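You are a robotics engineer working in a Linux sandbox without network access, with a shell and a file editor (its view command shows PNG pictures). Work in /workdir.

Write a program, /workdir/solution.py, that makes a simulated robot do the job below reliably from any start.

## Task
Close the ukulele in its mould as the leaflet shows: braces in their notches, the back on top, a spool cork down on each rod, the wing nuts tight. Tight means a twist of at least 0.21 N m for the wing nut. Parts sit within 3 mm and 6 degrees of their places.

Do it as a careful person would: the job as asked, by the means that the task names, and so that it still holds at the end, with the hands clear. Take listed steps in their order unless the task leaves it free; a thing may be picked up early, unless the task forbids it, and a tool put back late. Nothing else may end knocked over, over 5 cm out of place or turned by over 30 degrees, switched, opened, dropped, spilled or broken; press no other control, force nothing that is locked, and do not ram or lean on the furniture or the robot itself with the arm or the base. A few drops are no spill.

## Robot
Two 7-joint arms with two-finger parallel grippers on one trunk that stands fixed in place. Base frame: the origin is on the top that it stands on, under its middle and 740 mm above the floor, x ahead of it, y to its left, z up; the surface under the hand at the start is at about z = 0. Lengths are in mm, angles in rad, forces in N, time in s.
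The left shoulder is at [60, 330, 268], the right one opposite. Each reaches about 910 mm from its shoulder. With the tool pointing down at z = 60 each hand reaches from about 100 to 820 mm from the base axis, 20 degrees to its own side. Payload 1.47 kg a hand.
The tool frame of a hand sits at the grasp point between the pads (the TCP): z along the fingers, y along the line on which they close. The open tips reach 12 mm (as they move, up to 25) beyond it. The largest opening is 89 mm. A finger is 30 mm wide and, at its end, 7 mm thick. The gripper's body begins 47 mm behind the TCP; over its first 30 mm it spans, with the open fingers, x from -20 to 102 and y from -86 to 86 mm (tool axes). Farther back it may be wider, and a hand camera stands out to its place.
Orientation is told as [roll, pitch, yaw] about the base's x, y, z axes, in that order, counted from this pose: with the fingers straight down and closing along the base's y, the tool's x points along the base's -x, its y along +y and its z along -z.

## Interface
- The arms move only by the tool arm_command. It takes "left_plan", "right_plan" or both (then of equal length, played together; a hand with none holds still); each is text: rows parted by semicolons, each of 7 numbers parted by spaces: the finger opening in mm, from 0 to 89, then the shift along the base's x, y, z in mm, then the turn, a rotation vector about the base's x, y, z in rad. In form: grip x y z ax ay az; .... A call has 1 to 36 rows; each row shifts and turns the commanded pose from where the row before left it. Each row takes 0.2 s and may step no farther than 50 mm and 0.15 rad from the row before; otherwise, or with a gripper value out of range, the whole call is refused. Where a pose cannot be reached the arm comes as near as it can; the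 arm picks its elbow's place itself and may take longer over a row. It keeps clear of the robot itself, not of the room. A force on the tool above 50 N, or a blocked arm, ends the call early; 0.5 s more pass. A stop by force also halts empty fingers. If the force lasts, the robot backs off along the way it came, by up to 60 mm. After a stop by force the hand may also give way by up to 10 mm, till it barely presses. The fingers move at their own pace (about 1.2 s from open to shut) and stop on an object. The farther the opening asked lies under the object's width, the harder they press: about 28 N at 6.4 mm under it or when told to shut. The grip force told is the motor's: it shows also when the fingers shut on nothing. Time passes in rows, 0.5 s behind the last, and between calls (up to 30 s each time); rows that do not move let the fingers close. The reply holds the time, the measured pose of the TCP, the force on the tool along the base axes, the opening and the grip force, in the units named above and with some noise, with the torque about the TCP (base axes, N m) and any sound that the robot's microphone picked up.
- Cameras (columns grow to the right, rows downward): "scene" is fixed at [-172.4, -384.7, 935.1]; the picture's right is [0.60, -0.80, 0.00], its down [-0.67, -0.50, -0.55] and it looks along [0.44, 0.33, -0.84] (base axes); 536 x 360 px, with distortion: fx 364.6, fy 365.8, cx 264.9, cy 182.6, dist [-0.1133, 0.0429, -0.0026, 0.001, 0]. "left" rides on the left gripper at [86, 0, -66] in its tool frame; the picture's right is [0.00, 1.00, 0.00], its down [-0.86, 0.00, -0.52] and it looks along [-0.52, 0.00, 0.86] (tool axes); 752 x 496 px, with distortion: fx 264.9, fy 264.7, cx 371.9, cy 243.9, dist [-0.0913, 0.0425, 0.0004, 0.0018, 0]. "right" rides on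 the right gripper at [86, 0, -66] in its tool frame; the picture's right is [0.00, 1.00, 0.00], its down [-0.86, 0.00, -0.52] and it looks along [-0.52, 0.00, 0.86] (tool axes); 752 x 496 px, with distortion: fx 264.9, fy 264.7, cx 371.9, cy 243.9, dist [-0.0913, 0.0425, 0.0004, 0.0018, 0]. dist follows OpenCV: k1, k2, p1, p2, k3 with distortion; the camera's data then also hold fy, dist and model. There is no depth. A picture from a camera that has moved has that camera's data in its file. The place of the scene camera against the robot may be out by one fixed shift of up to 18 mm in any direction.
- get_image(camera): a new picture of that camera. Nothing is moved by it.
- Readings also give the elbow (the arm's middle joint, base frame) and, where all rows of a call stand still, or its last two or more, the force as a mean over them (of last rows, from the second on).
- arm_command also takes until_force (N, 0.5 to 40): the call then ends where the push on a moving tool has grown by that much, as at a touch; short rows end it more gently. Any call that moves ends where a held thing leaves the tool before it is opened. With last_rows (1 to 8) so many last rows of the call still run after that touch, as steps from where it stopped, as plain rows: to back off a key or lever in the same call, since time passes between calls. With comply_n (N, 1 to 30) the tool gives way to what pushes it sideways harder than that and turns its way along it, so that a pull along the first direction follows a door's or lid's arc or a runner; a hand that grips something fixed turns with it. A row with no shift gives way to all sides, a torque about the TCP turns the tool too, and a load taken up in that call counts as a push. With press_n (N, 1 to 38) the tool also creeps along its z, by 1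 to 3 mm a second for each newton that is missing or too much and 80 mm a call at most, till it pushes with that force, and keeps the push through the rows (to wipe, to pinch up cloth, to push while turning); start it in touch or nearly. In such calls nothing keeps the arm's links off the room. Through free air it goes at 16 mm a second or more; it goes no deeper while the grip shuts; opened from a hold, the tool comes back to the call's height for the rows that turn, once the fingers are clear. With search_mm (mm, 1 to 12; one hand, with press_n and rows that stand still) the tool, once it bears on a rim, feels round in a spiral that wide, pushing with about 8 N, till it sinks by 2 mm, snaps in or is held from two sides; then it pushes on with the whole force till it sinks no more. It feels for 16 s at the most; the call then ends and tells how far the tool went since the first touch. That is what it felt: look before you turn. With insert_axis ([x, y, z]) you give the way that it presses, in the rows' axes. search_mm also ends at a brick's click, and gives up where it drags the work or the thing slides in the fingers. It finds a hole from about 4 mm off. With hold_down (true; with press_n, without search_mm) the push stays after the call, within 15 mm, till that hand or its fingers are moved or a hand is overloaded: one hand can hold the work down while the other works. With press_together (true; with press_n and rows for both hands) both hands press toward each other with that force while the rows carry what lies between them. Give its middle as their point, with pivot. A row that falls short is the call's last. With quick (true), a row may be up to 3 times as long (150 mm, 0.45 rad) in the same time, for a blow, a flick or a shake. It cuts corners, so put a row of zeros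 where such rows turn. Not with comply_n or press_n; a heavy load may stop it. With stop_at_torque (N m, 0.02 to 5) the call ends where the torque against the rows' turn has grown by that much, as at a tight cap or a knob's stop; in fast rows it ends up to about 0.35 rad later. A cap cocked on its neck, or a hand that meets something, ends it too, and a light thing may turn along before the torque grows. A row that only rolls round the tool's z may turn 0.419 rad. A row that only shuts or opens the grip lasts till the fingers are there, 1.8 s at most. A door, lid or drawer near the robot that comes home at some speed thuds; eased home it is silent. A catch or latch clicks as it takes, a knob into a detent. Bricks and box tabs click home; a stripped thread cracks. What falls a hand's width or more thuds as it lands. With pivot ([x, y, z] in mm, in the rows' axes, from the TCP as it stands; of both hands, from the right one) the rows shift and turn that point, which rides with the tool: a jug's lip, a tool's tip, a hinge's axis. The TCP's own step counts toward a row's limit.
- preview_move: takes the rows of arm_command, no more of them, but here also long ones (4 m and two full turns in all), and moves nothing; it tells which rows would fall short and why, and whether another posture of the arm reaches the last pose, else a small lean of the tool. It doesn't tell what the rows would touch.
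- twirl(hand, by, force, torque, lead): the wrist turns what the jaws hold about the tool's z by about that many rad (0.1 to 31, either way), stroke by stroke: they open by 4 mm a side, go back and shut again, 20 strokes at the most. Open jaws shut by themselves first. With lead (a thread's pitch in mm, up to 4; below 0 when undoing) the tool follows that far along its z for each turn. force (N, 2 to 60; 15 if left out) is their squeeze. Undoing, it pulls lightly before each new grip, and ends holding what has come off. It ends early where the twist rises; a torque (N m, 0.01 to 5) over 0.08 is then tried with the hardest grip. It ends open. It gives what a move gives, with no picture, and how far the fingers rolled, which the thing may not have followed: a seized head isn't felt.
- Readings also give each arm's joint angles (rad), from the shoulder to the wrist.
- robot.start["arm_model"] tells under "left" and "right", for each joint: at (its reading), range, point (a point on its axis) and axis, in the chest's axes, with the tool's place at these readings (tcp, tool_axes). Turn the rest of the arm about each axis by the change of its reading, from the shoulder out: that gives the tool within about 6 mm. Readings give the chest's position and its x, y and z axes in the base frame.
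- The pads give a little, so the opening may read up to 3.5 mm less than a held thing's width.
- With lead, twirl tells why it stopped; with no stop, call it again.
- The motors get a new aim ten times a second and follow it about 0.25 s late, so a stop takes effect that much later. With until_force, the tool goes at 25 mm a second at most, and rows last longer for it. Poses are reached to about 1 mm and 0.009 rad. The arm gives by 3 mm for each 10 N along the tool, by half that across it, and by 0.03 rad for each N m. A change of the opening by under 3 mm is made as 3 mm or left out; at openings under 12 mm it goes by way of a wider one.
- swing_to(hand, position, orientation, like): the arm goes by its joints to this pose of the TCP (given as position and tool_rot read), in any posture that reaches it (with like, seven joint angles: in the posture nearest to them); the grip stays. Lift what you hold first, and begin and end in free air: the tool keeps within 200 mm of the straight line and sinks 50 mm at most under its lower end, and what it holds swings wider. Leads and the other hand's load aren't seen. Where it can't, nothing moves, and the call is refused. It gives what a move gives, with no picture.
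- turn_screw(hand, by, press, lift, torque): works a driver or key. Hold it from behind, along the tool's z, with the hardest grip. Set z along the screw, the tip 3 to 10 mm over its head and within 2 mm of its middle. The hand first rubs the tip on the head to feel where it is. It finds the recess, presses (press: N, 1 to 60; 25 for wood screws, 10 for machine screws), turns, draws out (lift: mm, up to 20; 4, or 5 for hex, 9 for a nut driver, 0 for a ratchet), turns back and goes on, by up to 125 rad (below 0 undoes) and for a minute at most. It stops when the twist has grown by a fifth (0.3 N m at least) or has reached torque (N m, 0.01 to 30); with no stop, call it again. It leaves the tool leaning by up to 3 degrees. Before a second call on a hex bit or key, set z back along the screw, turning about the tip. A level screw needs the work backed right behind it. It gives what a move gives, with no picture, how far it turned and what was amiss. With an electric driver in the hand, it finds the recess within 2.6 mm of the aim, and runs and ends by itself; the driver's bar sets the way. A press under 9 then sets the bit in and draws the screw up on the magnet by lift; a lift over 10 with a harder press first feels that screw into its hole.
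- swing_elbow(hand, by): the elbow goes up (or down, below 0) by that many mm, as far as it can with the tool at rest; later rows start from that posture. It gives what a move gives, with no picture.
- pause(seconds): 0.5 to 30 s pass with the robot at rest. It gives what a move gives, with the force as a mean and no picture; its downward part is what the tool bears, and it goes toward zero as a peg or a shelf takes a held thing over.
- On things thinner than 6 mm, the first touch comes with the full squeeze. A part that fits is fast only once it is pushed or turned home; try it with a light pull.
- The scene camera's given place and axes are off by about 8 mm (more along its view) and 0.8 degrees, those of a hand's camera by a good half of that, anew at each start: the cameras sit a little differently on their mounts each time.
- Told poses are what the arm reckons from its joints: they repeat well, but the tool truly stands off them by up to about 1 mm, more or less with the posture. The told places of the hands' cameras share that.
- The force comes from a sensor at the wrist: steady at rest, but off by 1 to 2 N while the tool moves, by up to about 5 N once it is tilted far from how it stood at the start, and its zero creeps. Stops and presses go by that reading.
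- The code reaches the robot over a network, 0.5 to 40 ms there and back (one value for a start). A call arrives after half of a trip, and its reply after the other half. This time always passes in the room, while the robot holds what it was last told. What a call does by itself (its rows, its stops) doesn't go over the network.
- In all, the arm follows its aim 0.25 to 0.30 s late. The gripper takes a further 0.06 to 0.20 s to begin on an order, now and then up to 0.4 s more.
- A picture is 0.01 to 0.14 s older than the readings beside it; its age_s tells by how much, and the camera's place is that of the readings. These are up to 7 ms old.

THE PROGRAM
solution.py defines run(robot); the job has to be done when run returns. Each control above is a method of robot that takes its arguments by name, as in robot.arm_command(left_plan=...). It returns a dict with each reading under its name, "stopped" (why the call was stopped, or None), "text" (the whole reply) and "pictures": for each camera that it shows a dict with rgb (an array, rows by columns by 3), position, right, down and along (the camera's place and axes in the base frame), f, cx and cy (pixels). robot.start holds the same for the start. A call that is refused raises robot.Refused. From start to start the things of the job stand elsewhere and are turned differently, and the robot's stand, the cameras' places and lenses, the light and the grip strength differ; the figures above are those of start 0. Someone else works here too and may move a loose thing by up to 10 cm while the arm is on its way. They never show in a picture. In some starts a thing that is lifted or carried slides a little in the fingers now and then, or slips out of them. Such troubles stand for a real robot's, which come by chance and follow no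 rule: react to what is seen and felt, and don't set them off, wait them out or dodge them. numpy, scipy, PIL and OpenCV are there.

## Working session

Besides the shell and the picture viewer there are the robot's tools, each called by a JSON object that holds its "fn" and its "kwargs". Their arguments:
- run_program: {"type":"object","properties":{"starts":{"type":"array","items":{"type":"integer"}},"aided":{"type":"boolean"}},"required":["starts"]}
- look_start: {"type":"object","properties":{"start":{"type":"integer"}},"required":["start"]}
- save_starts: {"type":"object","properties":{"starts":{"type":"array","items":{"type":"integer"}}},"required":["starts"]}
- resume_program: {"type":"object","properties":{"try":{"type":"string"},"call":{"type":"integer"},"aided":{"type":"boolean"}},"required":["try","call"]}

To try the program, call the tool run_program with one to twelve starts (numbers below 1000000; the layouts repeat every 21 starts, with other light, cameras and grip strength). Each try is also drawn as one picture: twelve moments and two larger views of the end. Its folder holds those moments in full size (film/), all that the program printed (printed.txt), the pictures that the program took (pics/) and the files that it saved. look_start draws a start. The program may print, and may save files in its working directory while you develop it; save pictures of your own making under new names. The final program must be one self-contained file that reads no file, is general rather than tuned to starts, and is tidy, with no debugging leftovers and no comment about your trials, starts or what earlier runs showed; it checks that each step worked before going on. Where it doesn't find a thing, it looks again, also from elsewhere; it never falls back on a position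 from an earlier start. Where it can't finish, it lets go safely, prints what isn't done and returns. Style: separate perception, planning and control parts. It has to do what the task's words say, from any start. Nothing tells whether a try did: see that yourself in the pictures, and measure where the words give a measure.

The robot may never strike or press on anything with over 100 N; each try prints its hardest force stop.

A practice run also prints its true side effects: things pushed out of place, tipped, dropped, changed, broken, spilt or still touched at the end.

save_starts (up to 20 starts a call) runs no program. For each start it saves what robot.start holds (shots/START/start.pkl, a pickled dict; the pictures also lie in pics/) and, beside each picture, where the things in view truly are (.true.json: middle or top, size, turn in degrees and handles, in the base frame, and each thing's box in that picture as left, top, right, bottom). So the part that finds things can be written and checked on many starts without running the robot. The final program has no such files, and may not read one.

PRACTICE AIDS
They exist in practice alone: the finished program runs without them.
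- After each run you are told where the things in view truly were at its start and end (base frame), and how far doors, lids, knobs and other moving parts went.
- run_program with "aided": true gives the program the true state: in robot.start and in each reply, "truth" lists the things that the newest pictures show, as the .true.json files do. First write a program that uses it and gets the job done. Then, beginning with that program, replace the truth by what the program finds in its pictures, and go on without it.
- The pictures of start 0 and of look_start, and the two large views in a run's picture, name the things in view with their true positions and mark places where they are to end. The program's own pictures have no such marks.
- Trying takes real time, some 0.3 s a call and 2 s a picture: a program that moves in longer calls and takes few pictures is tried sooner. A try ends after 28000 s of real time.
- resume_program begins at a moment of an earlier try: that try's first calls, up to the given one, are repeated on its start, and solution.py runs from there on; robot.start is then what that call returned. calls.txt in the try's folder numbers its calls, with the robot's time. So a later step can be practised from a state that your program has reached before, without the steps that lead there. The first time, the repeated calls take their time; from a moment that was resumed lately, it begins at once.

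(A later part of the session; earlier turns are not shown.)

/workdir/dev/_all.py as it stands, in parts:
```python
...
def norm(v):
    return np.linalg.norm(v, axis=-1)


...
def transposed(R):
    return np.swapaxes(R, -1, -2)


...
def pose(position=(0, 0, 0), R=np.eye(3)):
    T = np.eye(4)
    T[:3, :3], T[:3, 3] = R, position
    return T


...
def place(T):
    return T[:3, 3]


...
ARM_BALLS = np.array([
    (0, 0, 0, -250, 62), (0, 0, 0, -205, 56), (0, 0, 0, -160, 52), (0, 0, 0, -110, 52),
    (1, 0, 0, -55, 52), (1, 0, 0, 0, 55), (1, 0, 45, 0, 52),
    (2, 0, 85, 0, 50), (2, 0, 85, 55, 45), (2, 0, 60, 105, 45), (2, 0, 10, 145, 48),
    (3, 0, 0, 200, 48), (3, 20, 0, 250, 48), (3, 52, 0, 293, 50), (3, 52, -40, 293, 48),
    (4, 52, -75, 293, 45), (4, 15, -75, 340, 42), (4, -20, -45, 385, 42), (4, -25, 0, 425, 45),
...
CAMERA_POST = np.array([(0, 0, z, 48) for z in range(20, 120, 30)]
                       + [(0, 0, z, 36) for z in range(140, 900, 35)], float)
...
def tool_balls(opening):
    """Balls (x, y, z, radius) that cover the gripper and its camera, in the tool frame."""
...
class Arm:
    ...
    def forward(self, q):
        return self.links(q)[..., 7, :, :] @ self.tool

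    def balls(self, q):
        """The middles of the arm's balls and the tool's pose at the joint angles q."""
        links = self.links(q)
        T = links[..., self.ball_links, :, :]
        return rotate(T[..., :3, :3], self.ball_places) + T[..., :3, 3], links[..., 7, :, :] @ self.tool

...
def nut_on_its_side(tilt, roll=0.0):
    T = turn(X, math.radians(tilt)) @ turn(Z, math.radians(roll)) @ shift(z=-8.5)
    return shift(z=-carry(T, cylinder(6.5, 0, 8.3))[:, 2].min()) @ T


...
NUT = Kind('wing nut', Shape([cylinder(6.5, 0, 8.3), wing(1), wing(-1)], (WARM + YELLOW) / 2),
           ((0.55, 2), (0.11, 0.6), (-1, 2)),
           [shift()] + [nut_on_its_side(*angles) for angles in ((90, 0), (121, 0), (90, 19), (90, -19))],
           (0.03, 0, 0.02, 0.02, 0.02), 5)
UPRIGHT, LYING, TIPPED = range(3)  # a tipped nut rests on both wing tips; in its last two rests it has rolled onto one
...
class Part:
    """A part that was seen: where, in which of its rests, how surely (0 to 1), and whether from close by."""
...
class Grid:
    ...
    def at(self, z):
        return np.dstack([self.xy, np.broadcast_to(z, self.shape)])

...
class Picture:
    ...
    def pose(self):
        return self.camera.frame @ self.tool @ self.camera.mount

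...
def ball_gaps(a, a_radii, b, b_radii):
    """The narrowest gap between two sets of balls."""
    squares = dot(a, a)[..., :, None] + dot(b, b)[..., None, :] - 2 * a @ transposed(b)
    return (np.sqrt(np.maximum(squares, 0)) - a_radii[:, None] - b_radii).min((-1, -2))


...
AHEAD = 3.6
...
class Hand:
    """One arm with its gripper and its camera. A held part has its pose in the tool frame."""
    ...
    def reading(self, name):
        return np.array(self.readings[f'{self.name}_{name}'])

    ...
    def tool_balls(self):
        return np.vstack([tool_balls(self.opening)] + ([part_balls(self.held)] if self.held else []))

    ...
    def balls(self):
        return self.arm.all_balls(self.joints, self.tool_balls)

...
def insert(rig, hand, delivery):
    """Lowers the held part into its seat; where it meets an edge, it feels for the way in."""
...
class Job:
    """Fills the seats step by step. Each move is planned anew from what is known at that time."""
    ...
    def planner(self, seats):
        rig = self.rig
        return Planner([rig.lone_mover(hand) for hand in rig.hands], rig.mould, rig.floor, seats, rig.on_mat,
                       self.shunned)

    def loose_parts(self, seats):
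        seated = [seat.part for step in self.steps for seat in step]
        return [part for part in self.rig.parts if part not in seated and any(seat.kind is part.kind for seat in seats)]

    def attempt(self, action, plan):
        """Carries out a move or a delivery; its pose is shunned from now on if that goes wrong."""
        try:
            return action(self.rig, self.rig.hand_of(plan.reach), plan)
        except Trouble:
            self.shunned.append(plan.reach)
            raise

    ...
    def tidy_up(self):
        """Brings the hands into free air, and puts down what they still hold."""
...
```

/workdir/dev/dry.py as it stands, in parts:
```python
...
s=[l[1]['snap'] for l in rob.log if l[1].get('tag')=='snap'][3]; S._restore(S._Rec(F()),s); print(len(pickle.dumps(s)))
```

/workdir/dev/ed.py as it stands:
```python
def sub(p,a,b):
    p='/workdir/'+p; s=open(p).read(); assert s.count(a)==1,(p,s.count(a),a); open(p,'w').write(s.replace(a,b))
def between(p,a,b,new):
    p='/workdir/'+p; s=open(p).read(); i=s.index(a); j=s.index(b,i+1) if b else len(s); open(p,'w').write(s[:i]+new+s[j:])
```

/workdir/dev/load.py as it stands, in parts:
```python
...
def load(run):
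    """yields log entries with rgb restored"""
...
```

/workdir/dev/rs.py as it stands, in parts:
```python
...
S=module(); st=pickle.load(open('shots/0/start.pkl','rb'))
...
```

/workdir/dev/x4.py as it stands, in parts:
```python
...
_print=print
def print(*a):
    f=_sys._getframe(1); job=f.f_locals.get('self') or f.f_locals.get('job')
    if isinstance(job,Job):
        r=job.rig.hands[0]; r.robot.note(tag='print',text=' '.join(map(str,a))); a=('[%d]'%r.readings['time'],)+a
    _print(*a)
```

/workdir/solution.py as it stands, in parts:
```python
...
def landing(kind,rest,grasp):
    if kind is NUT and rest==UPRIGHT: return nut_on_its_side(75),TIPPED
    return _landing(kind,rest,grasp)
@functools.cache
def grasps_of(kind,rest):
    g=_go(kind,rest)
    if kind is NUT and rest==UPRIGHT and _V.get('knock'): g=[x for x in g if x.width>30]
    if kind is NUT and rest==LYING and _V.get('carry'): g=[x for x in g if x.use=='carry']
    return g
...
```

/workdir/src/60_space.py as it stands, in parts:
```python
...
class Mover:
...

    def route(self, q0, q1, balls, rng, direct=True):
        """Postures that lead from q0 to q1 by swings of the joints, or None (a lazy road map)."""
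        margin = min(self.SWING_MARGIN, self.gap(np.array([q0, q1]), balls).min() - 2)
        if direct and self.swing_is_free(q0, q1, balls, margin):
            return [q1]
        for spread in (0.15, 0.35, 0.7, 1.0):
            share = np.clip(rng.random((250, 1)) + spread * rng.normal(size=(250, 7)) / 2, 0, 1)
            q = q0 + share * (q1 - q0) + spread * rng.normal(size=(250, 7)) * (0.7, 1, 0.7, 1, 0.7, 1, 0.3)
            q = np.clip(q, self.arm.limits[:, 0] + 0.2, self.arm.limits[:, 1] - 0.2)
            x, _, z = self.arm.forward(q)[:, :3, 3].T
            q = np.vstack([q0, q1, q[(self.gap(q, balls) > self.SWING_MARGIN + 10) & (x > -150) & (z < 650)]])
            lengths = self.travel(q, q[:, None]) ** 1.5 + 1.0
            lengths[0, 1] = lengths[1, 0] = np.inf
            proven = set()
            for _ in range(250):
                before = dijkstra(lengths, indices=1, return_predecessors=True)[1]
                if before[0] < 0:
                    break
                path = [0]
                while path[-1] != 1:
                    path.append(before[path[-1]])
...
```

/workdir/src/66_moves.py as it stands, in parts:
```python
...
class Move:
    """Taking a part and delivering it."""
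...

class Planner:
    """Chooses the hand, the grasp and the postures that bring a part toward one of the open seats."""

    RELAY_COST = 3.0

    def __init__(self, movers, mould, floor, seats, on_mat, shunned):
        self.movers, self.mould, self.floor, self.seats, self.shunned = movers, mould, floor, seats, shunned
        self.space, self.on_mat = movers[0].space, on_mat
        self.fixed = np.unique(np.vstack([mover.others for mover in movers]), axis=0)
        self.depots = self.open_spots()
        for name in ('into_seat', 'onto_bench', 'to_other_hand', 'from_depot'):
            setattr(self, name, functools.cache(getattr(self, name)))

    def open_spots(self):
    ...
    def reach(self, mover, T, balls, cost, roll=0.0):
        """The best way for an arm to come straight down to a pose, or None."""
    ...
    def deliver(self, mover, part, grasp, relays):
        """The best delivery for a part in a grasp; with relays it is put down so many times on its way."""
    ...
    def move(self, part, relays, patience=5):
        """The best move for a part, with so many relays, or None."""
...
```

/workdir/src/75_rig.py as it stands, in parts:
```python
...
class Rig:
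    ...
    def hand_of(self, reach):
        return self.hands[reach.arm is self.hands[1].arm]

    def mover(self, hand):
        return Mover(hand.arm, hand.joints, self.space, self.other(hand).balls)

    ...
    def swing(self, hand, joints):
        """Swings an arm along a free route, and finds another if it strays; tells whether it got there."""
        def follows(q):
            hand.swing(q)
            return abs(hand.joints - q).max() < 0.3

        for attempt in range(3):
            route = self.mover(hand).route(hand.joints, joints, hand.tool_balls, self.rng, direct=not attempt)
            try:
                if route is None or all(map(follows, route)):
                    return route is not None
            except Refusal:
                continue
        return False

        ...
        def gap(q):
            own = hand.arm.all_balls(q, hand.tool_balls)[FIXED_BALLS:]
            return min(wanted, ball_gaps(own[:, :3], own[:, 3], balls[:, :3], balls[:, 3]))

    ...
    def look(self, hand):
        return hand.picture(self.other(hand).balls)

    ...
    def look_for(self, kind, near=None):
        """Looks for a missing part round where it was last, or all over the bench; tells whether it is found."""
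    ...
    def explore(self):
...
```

```bash
cd /workdir && export OMP_NUM_THREADS=1 OPENBLAS_NUM_THREADS=1 && cat runs/020_start48/printed.txt runs/020_start49/printed.txt; ls runs/020_start47; python3 - <<'EOF'
import pickle,numpy as np
np.set_printoptions(precision=2,suppress=True,linewidth=200)
L=pickle.load(open('runs/020_start46/log.pkl','rb'))
for n,kw,r,_ in L[-14:]:
    if n in('arm_command','swing_to'): print(n,{k:(v if k!='left_plan' else v[:60]) for k,v in kw.items()},'\n   ',r.get('stopped'),np.array(r.get('left_joint angles')),np.array(r.get('left_tool_rot')),'\n   ',r.get('text','')[:500])
L=pickle.load(open('runs/020_start51/log.pkl','rb'))
t=0
for n,kw,r,_ in L:
    t=r.get('time',t)
    if n=='swing_to' and 198<t<221: print(round(t),np.array(kw['position']),np.array(kw['orientation']),np.array(kw['like']),r.get('refused','OK')[:10])
EOF
```

```text
L0.95 L o33 -> U@0
real s 2367 cpu 611
L0.7 L o33 -> U@0
real s 2775 cpu 777
log.pkl
pics
printed.txt
solution.py
arm_command {'left_plan': '47.00000 0.00000 0.00000 0.00000 0.00000 0.00000 0.00000'} 
    None [-0.53 -0.3   0.01  1.86  0.    1.58 -0.  ] [ 0.   -0.   -2.62] 
    time: 194.8
left_position: [389.0, 520.2, 397.7]
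left_tool_rot: [0.0, -0.002, -2.617]
left_contact_force: [0.6, 0.2, 0.0]
left_mean force: [0.58, 0.43, -0.06]
left_ft_torque: [-0.03, 0.09, 0.01]
left_opening: 46.6
left_finger_force: 0.0
left_joint angles: [-0.534, -0.304, 0.007, 1.864, 0.003, 1.583, -0.002]
left_elbow: [27.9, 310.9, 563.0]
right_position: [112.2, -79.6, 118.2]
right_tool_rot: [0.003, 0.834, 0.003]
right_contact_force: [-0.3, 2.9, 0.1]
right_mean force: [-0.14, 3.02, 0.03]
right_
swing_to {'hand': 'right', 'position': [285.29820501062125, -199.97585503196623, 397.80021502836917], 'orientation': [7.513034256945161e-07, 1.1222801599153343e-06, -2.6179877422180957], 'like': [0.514820231233628, -0.6932696762089604, 0.004840820141273216, 2.1444780119159637, 0.0031060380112061586, 1.6904655036784095, -0.0043299999999977246]} 
    None [-0.53 -0.3   0.01  1.86  0.    1.58 -0.  ] [ 0.   -0.   -2.62] 
    time: 198.7
left_position: [389.0, 520.2, 397.6]
left_tool_rot: [0.0, -0.002, -2.617]
left_contact_force: [0.6, 0.4, -0.1]
left_ft_torque: [-0.05, 0.09, 0.01]
left_opening: 46.6
left_finger_force: 0.0
left_joint angles: [-0.534, -0.304, 0.007, 1.864, 0.003, 1.583, -0.002]
left_elbow: [27.9, 310.9, 563.0]
right_position: [285.9, -200.2, 398.2]
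right_tool_rot: [-0.002, -0.003, -2.62]
right_contact_force: [-0.1, 0.5, 0.5]
right_ft_torque: [-0.08, 0.01, 0.0]
right_opening: 46.6
right_finger_force: 0
swing_to {'hand': 'left', 'position': [394.4296862314428, 228.84519613827507, 247.01394549957365], 'orientation': [-0.38590949689284115, -0.194550018430788, -3.022093998360994], 'like': [0.3553173980994541, -0.12085210815426473, 0.08922115835727826, 2.1033657784376776, -0.21482830728255758, 1.5286018310927314, 0.5721213199972779]} 
    None [ 0.32 -0.12  0.13  2.11 -0.21  1.53  0.57] [-0.39 -0.19 -3.02] 
    time: 201.7
left_position: [394.2, 228.9, 246.8]
left_tool_rot: [-0.387, -0.194, -3.023]
left_contact_force: [0.7, -0.2, 0.5]
left_ft_torque: [0.01, 0.07, 0.03]
left_opening: 46.6
left_finger_force: 0.0
left_joint angles: [0.318, -0.122, 0.126, 2.107, -0.213, 1.527, 0.569]
left_elbow: [73.0, 319.1, 564.9]
right_position: [285.8, -200.1, 397.9]
right_tool_rot: [-0.002, -0.003, -2.618]
right_contact_force: [0.1, 0.4, 0.6]
right_ft_torque: [-0.07, 0.03, 0.0]
right_opening: 46.6
right_finger_force: 
swing_to {'hand': 'left', 'position': [135.52461496682585, -1.1904998300976786, 75.84454685105061], 'orientation': [-0.49882516569393864, 0.42902455732072853, -2.561049953071442], 'like': [1.249049224100521, 0.3268282024875138, 0.19160858402759715, 2.115830984150079, -0.18070321039380907, 1.3487536655196486, 2.2404637800041853]} 
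    None [ 1.23  0.33  0.21  2.11 -0.18  1.35  2.25] [-0.5   0.43 -2.56] 
    time: 204.3
left_position: [135.7, -1.5, 75.8]
left_tool_rot: [-0.502, 0.431, -2.562]
left_contact_force: [1.1, -0.4, -0.2]
left_ft_torque: [0.06, 0.14, 0.11]
left_opening: 46.6
left_finger_force: 0.1
left_joint angles: [1.232, 0.332, 0.209, 2.112, -0.185, 1.354, 2.246]
left_elbow: [97.9, 190.9, 528.1]
right_position: [285.8, -200.0, 397.9]
right_tool_rot: [-0.002, -0.003, -2.618]
right_contact_force: [-0.1, 0.3, 0.6]
right_ft_torque: [-0.05, 0.0, 0.0]
right_opening: 46.6
right_finger_force: 0.0
swing_to {'hand': 'left', 'position': [193.28752588185148, -149.6113897408302, 119.81604650773056], 'orientation': [0.0002139143648713926, 0.45093058475511594, -2.279375686219126], 'like': [1.298249873719625, 0.44838334604395136, 0.17157221035280928, 1.7641666800197369, -0.41454573531074573, 1.2852856231939265, 2.5156700000000045]} 
    None [ 1.32  0.45  0.15  1.76 -0.4   1.29  2.5 ] [-0.01  0.45 -2.28] 
    time: 205.4
left_position: [193.2, -149.4, 119.3]
left_tool_rot: [-0.007, 0.452, -2.283]
left_contact_force: [1.0, 0.0, -0.9]
left_ft_torque: [0.05, 0.12, 0.05]
left_opening: 46.6
left_finger_force: 0.1
left_joint angles: [1.316, 0.45, 0.15, 1.761, -0.403, 1.288, 2.505]
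left_elbow: [95.9, 159.1, 509.0]
right_position: [285.9, -200.0, 397.9]
right_tool_rot: [-0.002, -0.003, -2.618]
right_contact_force: [0.1, 0.4, 0.4]
right_ft_torque: [-0.06, 0.02, 0.0]
right_opening: 46.6
right_finger_force: 0.0
arm_command {'left_plan': '47.00000 0.00318 -0.00034 -24.34978 -0.00002 -0.00001 0.0000'} 
    None [ 1.32  0.53  0.14  1.79 -0.43  1.19  2.54] [-0.01  0.45 -2.28] 
    time: 206.4
left_position: [193.5, -149.8, 71.2]
left_tool_rot: [-0.005, 0.452, -2.283]
left_contact_force: [0.9, 0.2, -0.4]
left_ft_torque: [-0.01, 0.11, 0.04]
left_opening: 46.6
left_finger_force: 0.0
left_joint angles: [1.319, 0.525, 0.14, 1.792, -0.429, 1.185, 2.545]
left_elbow: [100.8, 142.1, 495.1]
right_position: [285.8, -199.9, 397.9]
right_tool_rot: [-0.002, -0.003, -2.618]
right_contact_force: [-0.1, 0.4, 0.4]
right_ft_torque: [-0.07, 0.0, 0.0]
right_opening: 46.6
right_finger_force: 0
arm_command {'left_plan': '47.00000 0.06672 -0.33883 -4.50557 0.00051 -0.00042 -0.00262', 'until_force': 4} 
    None [ 1.32  0.55  0.14  1.8  -0.44  1.16  2.56] [ 0.    0.45 -2.29] 
    time: 211.3
left_position: [193.4, -150.4, 57.6]
left_tool_rot: [0.0, 0.454, -2.287]
left_contact_force: [1.3, 0.1, -0.4]
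left_ft_torque: [0.0, 0.17, 0.07]
left_opening: 46.6
left_finger_force: 0.0
left_joint angles: [1.323, 0.552, 0.136, 1.798, -0.442, 1.157, 2.559]
left_elbow: [102.1, 136.9, 490.0]
left hand out of reach, approached as far as the arm can: row 4 (row 4: the arm would meet the other arm; short by 4.0 mm and 0.0 rad)
right_position: [285.9, -200.0, 397.9]
right_tool_rot: [-0.002,
arm_command {'left_plan': '47.00000 0.00000 0.00000 9.00000 0.00000 0.00000 0.00000; 47', 'until_force': 15} 
    None [ 1.32  0.48  0.14  1.77 -0.42  1.25  2.52] [ 0.    0.45 -2.29] 
    time: 213.6
left_position: [193.6, -151.0, 101.8]
left_tool_rot: [0.0, 0.454, -2.285]
left_contact_force: [1.2, 0.1, -0.6]
left_ft_torque: [0.01, 0.16, 0.06]
left_opening: 46.6
left_finger_force: 0.1
left_joint angles: [1.319, 0.476, 0.145, 1.775, -0.417, 1.246, 2.52]
left_elbow: [98.0, 153.1, 504.1]
right_position: [285.8, -199.9, 397.9]
right_tool_rot: [-0.002, -0.003, -2.618]
right_contact_force: [0.0, 0.4, 0.3]
right_ft_torque: [-0.06, 0.01, 0.0]
right_opening: 46.6
right_finger_force: 0.0
r
198 [ 268.03 -237.12   98.73] [-0.65  0.15 -0.88] [-0.46 -0.02  0.9   2.49 -0.01  1.33 -1.86] OK
200 [ 145.47 -161.44  117.43] [-0.    0.95  0.15] [-1.02  0.55  1.61  2.6  -0.    1.39 -2.44] OK
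208 [ 360.58 -230.16  110.63] [-0.55  0.14 -1.32] [-0.57  0.18  0.83  2.25  0.01  1.32 -1.58] it found n
208 [ 323.61 -185.67  120.27] [-0.77  0.19 -1.6 ] [-0.44  0.23  0.7   2.23  0.22  1.44 -1.42] it found n
208 [ 153.81 -248.68   73.46] [-0.95 -0.31 -1.41] [-0.31  0.11  0.8   2.65  0.05  1.39 -1.07] it found n
208 [ 289.74 -244.07   83.48] [-0.44 -0.43 -2.13] [-0.33  0.01  0.62  2.5   0.07  1.23 -0.67] it found n
208 [ 170.56 -222.04   90.53] [-0.69 -0.64 -2.07] [-0.34 -0.02  0.77  2.64  0.24  1.41 -0.57] it found n
208 [ 236.91 -235.81   74.9 ] [-0.77 -0.25 -1.39] [-0.43  0.15  0.89  2.5  -0.07  1.34 -1.1 ] it found n
210 [ 257.32 -212.97   99.15] [-0.5  -0.16 -1.3 ] [-0.26 -0.22  0.8   2.6   0.13  1.22 -1.39] it found n
210 [ 212.47 -186.74   79.9 ] [-0.25 -0.38 -1.75] [ 0.25 -0.27  0.52  2.74  0.13  1.09 -0.7 ] it found n
210 [ 212.41 -219.76   76.57] [-0.3  -0.46 -1.69] [ 0.17 -0.24  0.55  2.75  0.05  1.14 -0.74] it found n
210 [ 238.21 -237.21   94.46] [-0.73 -0.27 -1.6 ] [-0.2   0.01  0.58  2.52  0.08  1.38 -1.1 ] it found n
210 [ 307.3  -142.79  168.88] [-0.6   0.02 -1.2 ] [-0.6   0.08  1.17  2.18  0.07  1.51 -1.38] it found n
210 [ 275.57 -180.58  112.74] [-0.61  0.08 -1.15] [-0.36 -0.01  0.87  2.41  0.12  1.34 -1.58] it found n
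217 [ 140.72 -122.85   68.99] [-0.74  0.12 -0.93] [-0.46  0.3   1.36  2.56  0.03  1.2  -1.28] OK
217 [131.67  26.28 122.79] [ 0.   -0.13 -2.09] [ 0.15 -0.27  1.18  2.45  0.35  0.96  0.04] it found n
219 [147.99 -70.4   99.62] [-0.38 -0.36 -1.31] [-0.1  -0.07  1.27  2.45  0.15  1.23 -0.7 ] OK
220 [131.67  26.28 122.79] [ 0.   -0.13 -2.09] [ 0.15 -0.27  1.18  2.45  0.35  0.96  0.04] OK
```

```bash
cd /workdir && export OMP_NUM_THREADS=1 OPENBLAS_NUM_THREADS=1 && cat dev/load.py | head -30; cat dev/rs.py | head -40; cat > dev/sw.py <<'EOF'
"""features of refused and accepted swings"""
import sys; sys.path.insert(0,'dev')
from load import *
import glob,pickle
np.set_printoptions(precision=1,suppress=True,linewidth=200)
rows=[]
for f in sorted(glob.glob('runs/019*/log.pkl')+glob.glob('runs/020*/log.pkl')+glob.glob('runs/017*/log.pkl')):
    L=pickle.load(open(f,'rb')); st=dict(L[0][2])
    H={n:S.Hand(None,n,st) for n in('left','right')}
    for n,kw,r,_ in L[1:]:
        if n=='swing_to':
            h=H[kw['hand']]; o=H['left' if h.name=='right' else 'right']; q=np.linspace(h.joints,kw['like'],25); m,T=h.arm.balls(q); tb=S.tool_balls(round(h.opening)); rad=S.ARM_BALLS[:,4]; link=h.arm.ball_links
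            tool=tb[:,:3]@S.transposed(T[:,:3,:3])+T[:,None,:3,3]; ob=o.balls
            ev=np.concatenate([m[:,link>1],tool],1); er=np.r_[rad[link>1],tb[:,3]]; fr=np.concatenate([m[:,link>=5],tool],1); frr=np.r_[rad[link>=5],tb[:,3]]
            P=T[:,:3,3]; 
            rows.append(('refused' in r,f[5:-8],st['time'],h.reading('finger_force')>5,(tool[...,2]-tb[:,3]).min(),P[0,2],P[-1,2],S.ball_gaps(ev,er,ob[:,:3],ob[:,3]).min(),S.ball_gaps(ev,er,S.CAMERA_POST[:,:3],S.CAMERA_POST[:,3]).min(),
               S.ball_gaps(fr,frr,m[:,link<=2],rad[link<=2]).min(),S.ball_gaps(tool,tb[:,3],m[:,link==5],rad[link==5]).min(),S.norm(P-np.linspace(P[0],P[-1],25)).max(),min(P[0,2],P[-1,2])-P[:,2].min(),abs(q[-1]-q[0]).max(),r.get('refused','')[:25],P[0],P[-1]))
        st.update({k:v for k,v in r.items() if k!='pictures'})
pickle.dump(rows,open('/tmp/sw.pkl','wb'))
ok=np.array([r[3:14] for r in rows if not r[0]],float); print(len(ok),'held low z0 z1 other post self link5 off sink dq'); print(np.percentile(ok,[0,1,5,50,95,99,100],axis=0))
for r in rows:
    if r[0]: print(r[1],round(r[2]),np.array(r[3:14],float).round().astype(int),r[15].round().astype(int)[:2],r[16].round().astype(int)[:2],r[14][:12])
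EOF
python3 dev/sw.py | cut -c1-170 | head -120
```

```text
import pickle,cv2,numpy as np,sys,glob,os,importlib.util,json
np.set_printoptions(precision=2,suppress=True,linewidth=170)
def module(files=None):
    src=''.join(open(f).read() for f in (files or sorted(glob.glob('/workdir/src/*.py'))))
    open(f'/tmp/_all{os.getpid()}.py','w').write(src); os.replace(f'/tmp/_all{os.getpid()}.py','/workdir/dev/_all.py')
    spec=importlib.util.spec_from_file_location('sol','/workdir/dev/_all.py'); S=importlib.util.module_from_spec(spec); sys.modules['sol']=S; spec.loader.exec_module(S); return S
def load(run):
    """yields log entries with rgb restored"""
    d='/workdir/runs/'+run; L=pickle.load(open(d+'/log.pkl','rb'))
    files={}
    for f in glob.glob(d+'/pics/*.png'):
        im=cv2.imread(f)[...,::-1]; files[int(im.sum())]=f
    for name,kw,r,t in L:
        for c,p in (r.get('pictures') or {}).items():
            f=files.get(p['sum'])
            if f: p['rgb']=cv2.imread(f)[...,::-1].copy(); p['file']=f
    return L
def shots(run):
    L=load(run); last={}; tag=None; out=[]
    for name,kw,r,t in L:
        if name=='note': tag=kw.get('tag'); continue
        last.update({k:v for k,v in r.items() if k not in('pictures','truth')})
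        if name=='get_image': out.append(dict(cam=kw['camera'],data=r['pictures'][kw['camera']],tag=tag,last=dict(last),truth=r.get('truth')))
    return L[0][2],out
def truths(n):
    th={}
    for c in ('scene','left','right'):
        for x in json.load(open(f'/workdir/shots/{n}/pics/000_{c}.true.json'))['things']: th[(x['name'],tuple(x['centre']))]=x
    return list(th.values())
def toolpose(S,last,h): return S.tool_pose(last[h+'_position'],*last[h+'_tool_rot'][::-1])
import sys; sys.path.insert(0,'dev')
from load import *
S=module(); st=pickle.load(open('shots/0/start.pkl','rb'))
for h in('left','right'):
    a=S.Arm(st['arm_model'][h],S.pose((0,0,268)),h=='left'); q=np.array(st[h+'_joint angles']); q2=q.copy(); q2[6]+=a.roll_sign*.3
    print(h,a.roll_sign,S.difference(a.forward(q),a.forward(q2))[1])Traceback (most recent call last):
  File "/workdir/dev/sw.py", line 9, in <module>
    H={n:S.Hand(None,n,st) for n in('left','right')}
         ^
NameError: name 'S' is not defined
```

```bash
cd /workdir && export OMP_NUM_THREADS=1 OPENBLAS_NUM_THREADS=1 && sed -i 's/^import glob,pickle/S=module()/' dev/sw.py && python3 dev/sw.py | cut -c1-170 | head -120
```

```text
4131 held low z0 z1 other post self link5 off sink dq
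[[   0.    16.1   50.2   50.     7.5  -14.7   24.3   -8.5    0.     0.     0. ]
 [   0.    50.5  100.6  104.1   25.5   23.8   32.2   41.6    0.     0.     0. ]
 [   0.    79.1  114.3  115.8   40.3   34.2   47.2   41.7    0.6    0.     0.3]
 [   0.   193.8  262.2  261.2  221.2  164.2  150.8   41.9   22.     0.     1.3]
 [   1.   342.1  398.2  398.1  395.7  176.   238.8   42.1  101.4    3.5    5. ]
 [   1.   386.1  545.2  542.4  439.1  213.9  258.    42.1  140.7   15.7    5.3]
 [   1.   883.3 1032.4 1033.2  489.2  278.3  269.3   42.2  426.    59.7    5.5]]
017_start43 422 [  0 235 263 278 269  41  43  42  37   0   2] [203 264] [128 444] it found no 
017_start43 424 [  0 246 273 278 269  41  43  42  12   0   1] [213 364] [128 444] it found no 
017_start43 426 [  0 252 284 278 269  41  43  42   3   0   1] [186 412] [128 444] it found no 
017_start43 426 [  0 252 284 278 269  41  43  42   3   0   1] [186 412] [128 444] it found no 
017_start43 427 [  0 252 305 278 269  41  43  42   1   0   0] [161 446] [128 444] it found no 
017_start43 428 [  0 252 294 278 269  41  43  42   1   0   0] [170 432] [128 444] it found no 
017_start45 408 [  1  92 116 120  67 105  97  42 138   0   5] [ 335 -227] [402 307] it found no 
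017_start46 164 [  0 373 689 398 274  32 185  42  44   0   1] [-225   79] [-70 105] it found no 
017_start46 165 [  0 373 535 398 274  35 185  42   8   0   0] [-145   76] [-70 105] it found no 
017_start46 165 [  0 427 535 457 296  35 191  42   3   0   0] [-145   76] [-77  83] it found no 
017_start46 180 [  1  92 120 178  14  15 185  42  24   0   2] [76 83] [359 216] it found no 
017_start47 751 [  1  56 116 120  57  20 132  42  27  24   3] [ 72 105] [442 101] it found no 
017_start48 214 [  0 373 407 398  70  25  73  42  15   0   0] [ 41 261] [-70 105] it found no 
017_start48 215 [  0 373 432 398  74  24 150  42   6   0   0] [ -9 178] [-70 105] it found no 
017_start48 216 [  0 373 410 398  74  36 146  42   2   0   0] [-21 170] [-70 105] it found no 
017_start48 306 [  0 373 554 398  75  26 185  42  11   0   0] [-37 140] [-70 105] it found no 
017_start48 307 [  0 373 471 398  75  33 185  42   2   0   0] [-56 102] [-70 105] it found no 
017_start48 308 [  0 373 480 398  75  35 185  42   3   0   0] [-54 109] [-70 105] it found no 
017_start49 214 [  0 373 621 398 192  36 186  42  37   0   1] [-44 303] [-70 105] it found no 
017_start49 216 [  0 373 542 398 190  36 186  42  10   0   0] [-45 173] [-70 105] it found no 
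017_start49 217 [  0 373 478 398 190  36 186  42   3   0   0] [-52 139] [-70 105] it found no 
017_start50 378 [  0  89 157 119  14  55 199  42  16   1   2] [144  15] [ 177 -309] it found no 
017_start50 380 [  0  97 149 119  14  57 235  42   5   0   1] [ 218 -175] [ 177 -309] it found no 
017_start50 381 [  0  43  75 119  14  57 244  42   6   0   1] [ 201 -199] [ 177 -309] it found no 
017_start50 381 [  0  43  75 119  14  57 244  42   6   0   1] [ 201 -199] [ 177 -309] it found no 
017_start50 382 [  0  27  61 119  14  57 244  42   7   0   0] [ 226 -181] [ 177 -309] it found no 
017_start50 384 [  0  53  79 119  14  57 250  42   2   0   0] [ 186 -256] [ 177 -309] it found no 
017_start50 810 [  1  64 115 120 391 166  98  42  23  15   5] [353 364] [354 273] it found no 
017_start50 851 [  1  66 116 120 394 165  88  42  25  13   5] [324 257] [401 334] it found no 
017_start50 882 [  1  57 115 120 390 166  98  42  33  23   4] [354 361] [324 273] it found no 
017_start50 1062 [  1  95 184 120 190 170 140  42  69   0   3] [394 -91] [ 542 -277] it found no 
017_start51 134 [  0 386 398 525  89 152 215  42  73   0   1] [440 330] [140 233] it found no 
017_start51 134 [  0 386 398 567  27  44 215  42 151   0   2] [440 330] [ 16 208] it found no 
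017_start51 207 [  0 373 591 398 274  35 185  25 362   0   3] [-224  258] [-70 105] it found no 
017_start51 210 [  0 373 846 398 274  35 185  42 121   0   2] [-299  197] [-70 105] it found no 
017_start51 212 [  0 373 605 398 274  35 185  42  25   0   1] [-245  117] [-70 105] it found no 
017_start51 243 [  0 321 355 398 144  35  75  42  24   0   1] [-122 -249] [ -70 -105] it found no 
017_start51 244 [  0 357 387 398 144  35 132  42   7   0   0] [ -71 -176] [ -70 -105] it found no 
017_start51 246 [  0 368 397 398 144  35 157  42   3   0   0] [ -68 -165] [ -70 -105] it found no 
019_start60 766 [  1  83 116 120 336 174  83  42  20   2   5] [ 256 -153] [ 552 -276] it found no 
019_start78 2 [  0 334 346 364  -5 170 190  42  40   0   1] [ 378 -266] [ 366 -130] it found no 
019_start78 3 [  0 348 397 364  -5 170 205  42   3   0   0] [ 403 -237] [ 366 -130] it found no 
019_start78 4 [  0 348 402 364  -5 170 219  42   2   0   0] [ 383 -203] [ 366 -130] it found no 
019_start78 4 [  0 348 402 364  -5 170 219  42   2   0   0] [ 383 -203] [ 366 -130] it found no 
019_start78 6 [  0 348 416 364  -5 170 219  42   3   0   0] [ 412 -203] [ 366 -130] it found no 
019_start78 7 [  0 348 393 364  -5 170 219  42   1   0   0] [ 361 -206] [ 366 -130] it found no 
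019_start78 624 [  1  56 120 122 300 165 137  42  33  27   4] [387 269] [308 221] it found no 
019_start78 856 [  1  62 120 122 354 165 133  42  49  25   4] [377 246] [426 299] it found no 
019_start78 922 [  1  64 119 122 390 165 134  42  34  19   4] [380 271] [346 206] it found no 
019_start78 1004 [  1  42 100 122 352 173  61  42  51  21   2] [379 318] [451 281] it found no 
019_start78 1235 [  1  81 239 119  86 164 165  42  73   7   3] [ 560 -312] [ 358 -248] it found no 
020_start42 257 [  1  91 119 119 215  39  24  42  33   0   3] [  57 -212] [ 249 -130] it found no 
020_start42 257 [  1  90 119 127 215  31  24  42   8   0   2] [  57 -212] [ 140 -137] it found no 
020_start42 257 [  1  91 119 141 215  39  24  42  17   0   2] [  57 -212] [ 162 -125] it found no 
020_start42 257 [  1  91 119 119 215  39  24  42  33   0   3] [  57 -212] [ 249 -130] it found no 
020_start51 208 [  1  51 118 111 326 134  55  42  31  23   1] [ 145 -162] [ 361 -230] it found no 
020_start51 208 [  1  63 118 120 322 134  55  42  25  18   1] [ 145 -162] [ 324 -186] it found no 
020_start51 208 [  1  37 118  73 315 131  34  42  24   2   1] [ 145 -162] [ 154 -249] it found no 
020_start51 208 [  1  29 118  83 316 134  55  42  40  20   2] [ 145 -162] [ 290 -244] it found no 
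020_start51 208 [  1  47 118  91 305 134  55  42  30   8   2] [ 145 -162] [ 171 -222] it found no 
020_start51 208 [  1  35 118  75 317 134  55  42  23   5   1] [ 145 -162] [ 237 -236] it found no 
020_start51 210 [  1  32 118  99 319 133  55  42  49  31   1] [ 145 -161] [ 257 -213] it found no 
020_start51 210 [  1  15 118  80 306 108  55  42  67  30   2] [ 145 -161] [ 212 -187] it found no 
020_start51 210 [  1  17 118  77 312 114  46  42  62  25   2] [ 145 -161] [ 212 -220] it found no 
020_start51 210 [  1  38 118  94 320 133  55  42  38  20   1] [ 145 -161] [ 238 -237] it found no 
020_start51 210 [  1  81 118 169 298 133  55  42  25   3   1] [ 145 -161] [ 307 -143] it found no 
020_start51 210 [  1  49 118 113 315 133  55  42  34  27   1] [ 145 -161] [ 276 -181] it found no 
020_start51 217 [  1  34  69 123 116  36  91  42  26   1   1] [ 140 -123] [132  26] it found no 
```

```bash
cd /workdir && export OMP_NUM_THREADS=1 OPENBLAS_NUM_THREADS=1 && cat > /tmp/e.py <<'EOF'
import sys; sys.path.insert(0,'/workdir/dev')
from ed import *
sub('src/66_moves.py','''        for name in ('into_seat', 'onto_bench', 'to_other_hand', 'from_depot'):
            setattr(self, name, functools.cache(getattr(self, name)))
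''','''        self.memory = {}
''')
sub('src/66_moves.py','''class Planner:''','''def remembered(method):
    """Makes a planner work each answer out only once."""
    def recall(self, *arguments):
        if (method, arguments) not in self.memory:
            self.memory[method, arguments] = method(self, *arguments)
        return self.memory[method, arguments]
    return recall


class Planner:''')
for n in ('into_seat', 'onto_bench', 'to_other_hand', 'from_depot'): sub('src/66_moves.py','    def %s('%n,'    @remembered\n    def %s('%n)
sub('src/60_space.py','''            x, _, z = self.arm.forward(q)[:, :3, 3].T
            q = np.vstack([q0, q1, q[(self.gap(q, balls) > self.SWING_MARGIN + 10) & (x > -150) & (z < 650)]])
''','''            x, _, z = self.arm.forward(q)[:, :3, 3].T
            q = np.vstack([q0, q1, q[(self.gap(q, balls) > self.SWING_MARGIN + 10) & (x > -150) & (z > 130 + 40 * caution)
                                     & (z < 650)]])
''')
sub('src/60_space.py','''    def route(self, q0, q1, balls, rng, direct=True):
        """Postures that lead from q0 to q1 by swings of the joints, or None (a lazy road map)."""''','''    def route(self, q0, q1, balls, rng, caution=0):
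        """Postures that lead from q0 to q1 by swings of the joints, or None (a lazy road map).

        With caution (1, 2, ...) it does not go the direct way, and passes higher."""''')
sub('src/60_space.py',"if direct and self.swing_is_free","if not caution and self.swing_is_free")
sub('src/75_rig.py',"for attempt in range(3):\n            route = self.mover(hand).route(hand.joints, joints, hand.tool_balls, self.rng, direct=not attempt)","for caution in range(4):\n            route = self.mover(hand).route(hand.joints, joints, hand.tool_balls, self.rng, caution)")
sub('dev/x6.py',"g=[x for x in g if x.width>30]","g=[x for x in g if x.width>30 or x.use=='seat']")
sub('dev/x6.py',"""    if kind is NUT and rest==UPRIGHT: return nut_on_its_side(75),TIPPED
""","""    if kind is NUT and rest==UPRIGHT: return nut_on_its_side(75),TIPPED
""")
EOF
python3 /tmp/e.py
cat > dev/x6.py <<'EOF'
# experiment: standing nuts up
_landing=landing; _go=grasps_of.__wrapped__
_V={}
def landing(kind,rest,grasp):
    if kind is NUT and rest==UPRIGHT: return nut_on_its_side(65),TIPPED
    return _landing(kind,rest,grasp)
@functools.cache
def grasps_of(kind,rest):
    g=_go(kind,rest)
    if kind is NUT and rest==UPRIGHT: g=[x for x in g if x.width>30]
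    if kind is NUT and rest==LYING and _V.get('carry'): g=[x for x in g if x.use=='carry']
    return g
_fd=Planner.from_depot
def _fd2(self,kind,rest,index,relays):
    if relays: return _fd(self,kind,rest,index,relays)
    return Move(Part(kind,self.depots[index][1]),None,None,None,0)
Planner.from_depot=_fd2
def experiment(job,robot,T=520):
    global PITCHES,AHEAD
    rig=job.rig; seats=job.steps[3]; t0=rig.hands[0].readings['time']; n=int(abs(rig.mould[0,3])*7)%12
    def truth(at):
        for l in robot.log[::-1]:
            if l[0]=='get_image': break
        th=l[2].get('truth') or []; th=th['things'] if isinstance(th,dict) else th
        t=min((t for t in th if 'nut' in t['name']),key=lambda t:norm(np.array(t['centre'][:2])-at[:2]),default=None)
        return t and ('U' if t['tilt']<20 else 'T' if t['tilt']>110 else 'L' if t['foot_top_z'][1]<16 else 'R')+'@%d'%norm(np.array(t['centre'][:2])-at[:2])
    TV=[(1.08,3.6),(0.95,3.6),(-0.66,3.6),(1.08,2.2),(1.08,5.0),(1.08,3.6)]
    cnt=dict(T=n,L=n); fails=0; dead=[]; c0=_tm.process_time(); loops=0
    while rig.hands[0].readings['time']<t0+T and fails<12 and _tm.process_time()<c0+330 and loops<T/8:
        try:
            job.tidy_up(); loops+=1
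            while rig.lost: rig.look_for(*rig.lost.pop())
            nuts=[p for p in job.loose_parts(seats) if not any(norm(place(p.pose)-d)<10 for d in dead)]
            if not nuts: break
            part=min(nuts,key=lambda p:(0 if p.rest>=TIPPED else 1 if p.rest else 2)); m=None
            _V.clear(); PITCHES={LYING:(0,),TIPPED:(1.08,0.95)}; AHEAD=3.6; label='ULTRR'[part.rest]
            for k in range(3):
                if part.rest<TIPPED: break
                if part.rest==TIPPED: p,AHEAD=TV[(cnt['T']+k)%6]; PITCHES[TIPPED]=(p,); label='T%.2f/%.1f'%(p,AHEAD)
                grasps_of.cache_clear(); m=job.planner(seats).move(part,1)
                if m or part.rest>TIPPED: break
            if not m:
                PITCHES={LYING:(0,),TIPPED:(1.08,0.95)}; _V.update(carry=1); grasps_of.cache_clear(); m=job.planner(seats).move(part,2); label='ULTRR'[part.rest]+'carry'
            if not m: dead.append(place(part.pose)); _print('no move',label); continue
            hand=rig.hand_of(m.reach)
            if job.attempt(pick,m):
                cnt[label[0]]=cnt.get(label[0],0)+1; o=hand.opening; was=truth(place(m.part.pose)); job.deliver(m.delivery); pic=rig.look(hand); at=place(m.delivery.laid.pose)
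                if label[1:]=='carry': label+=' p%d w%d'%(np.degrees(np.arcsin(m.reach.pose[2,0])),m.grasp.width)
                _print(label,was and was[0],'o%.0f'%o,'->',truth(at))
                job.shunned.clear()
        except Trouble as e:
            fails+=1; cnt[label[0]]=cnt.get(label[0],0)+1; _print(label,'!!',e,[round(h.readings[h.name+'_opening']) for h in rig.hands])
def run(robot):
    job=Job(robot); job.rig.explore(); experiment(job,robot)
EOF
sh dev/mk.sh "dev/x4.py dev/x6.py"; sed 's/^t=time.time(); job.work.*/t=time.time(); S.experiment(job,rob,130); import resource; print(time.time()-t,resource.getrusage(0).ru_maxrss\/1e3); sys.exit()/' dev/dry.py > /tmp/dry6.py; (python3 /tmp/dry6.py 24 > /tmp/o1 2>&1 &  python3 /tmp/dry6.py 28 > /tmp/o2 2>&1; wait); cat /tmp/o1 /tmp/o2
```

```text
Lcarry p-8 w32 None o33 -> None
Tcarry p0 w32 None o33 -> None
T1.08/2.2 None o33 -> None
Lcarry p-8 w16 None o17 -> None
T1.08/5.0 None o33 -> None
Lcarry p0 w32 None o33 -> None
T1.08/3.6 None o33 -> None
Lcarry p0 w32 None o33 -> None
T1.08/3.6 None o33 -> None
Lcarry p8 w32 None o32 -> None
T0.95/3.6 None o33 -> None
Ucarry p0 w32 None o33 -> None
T-0.66/3.6 None o33 -> None
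Ucarry p-8 w32 None o33 -> None
T1.08/2.2 None o33 -> None
Ucarry p0 w32 None o33 -> None
T1.08/5.0 None o33 -> None
29.04527735710144 275.48
Lcarry p0 w32 None o33 -> None
Tcarry p0 w32 None o33 -> None
T1.08/3.6 None o33 -> None
Lcarry p0 w32 None o33 -> None
T0.95/3.6 None o33 -> None
Lcarry p0 w16 None o17 -> None
T0.95/3.6 None o33 -> None
Lcarry p-17 w32 None o33 -> None
Tcarry p0 w33 None o33 -> None
Tcarry p0 w33 None o33 -> None
T1.08/5.0 None o33 -> None
Lcarry p17 w16 None o17 -> None
T0.95/3.6 None o33 -> None
Ucarry p0 w32 None o33 -> None
T1.08/3.6 None o33 -> None
Ucarry p-8 w32 None o33 -> None
T0.95/3.6 None o33 -> None
26.71702480316162 275.268
```

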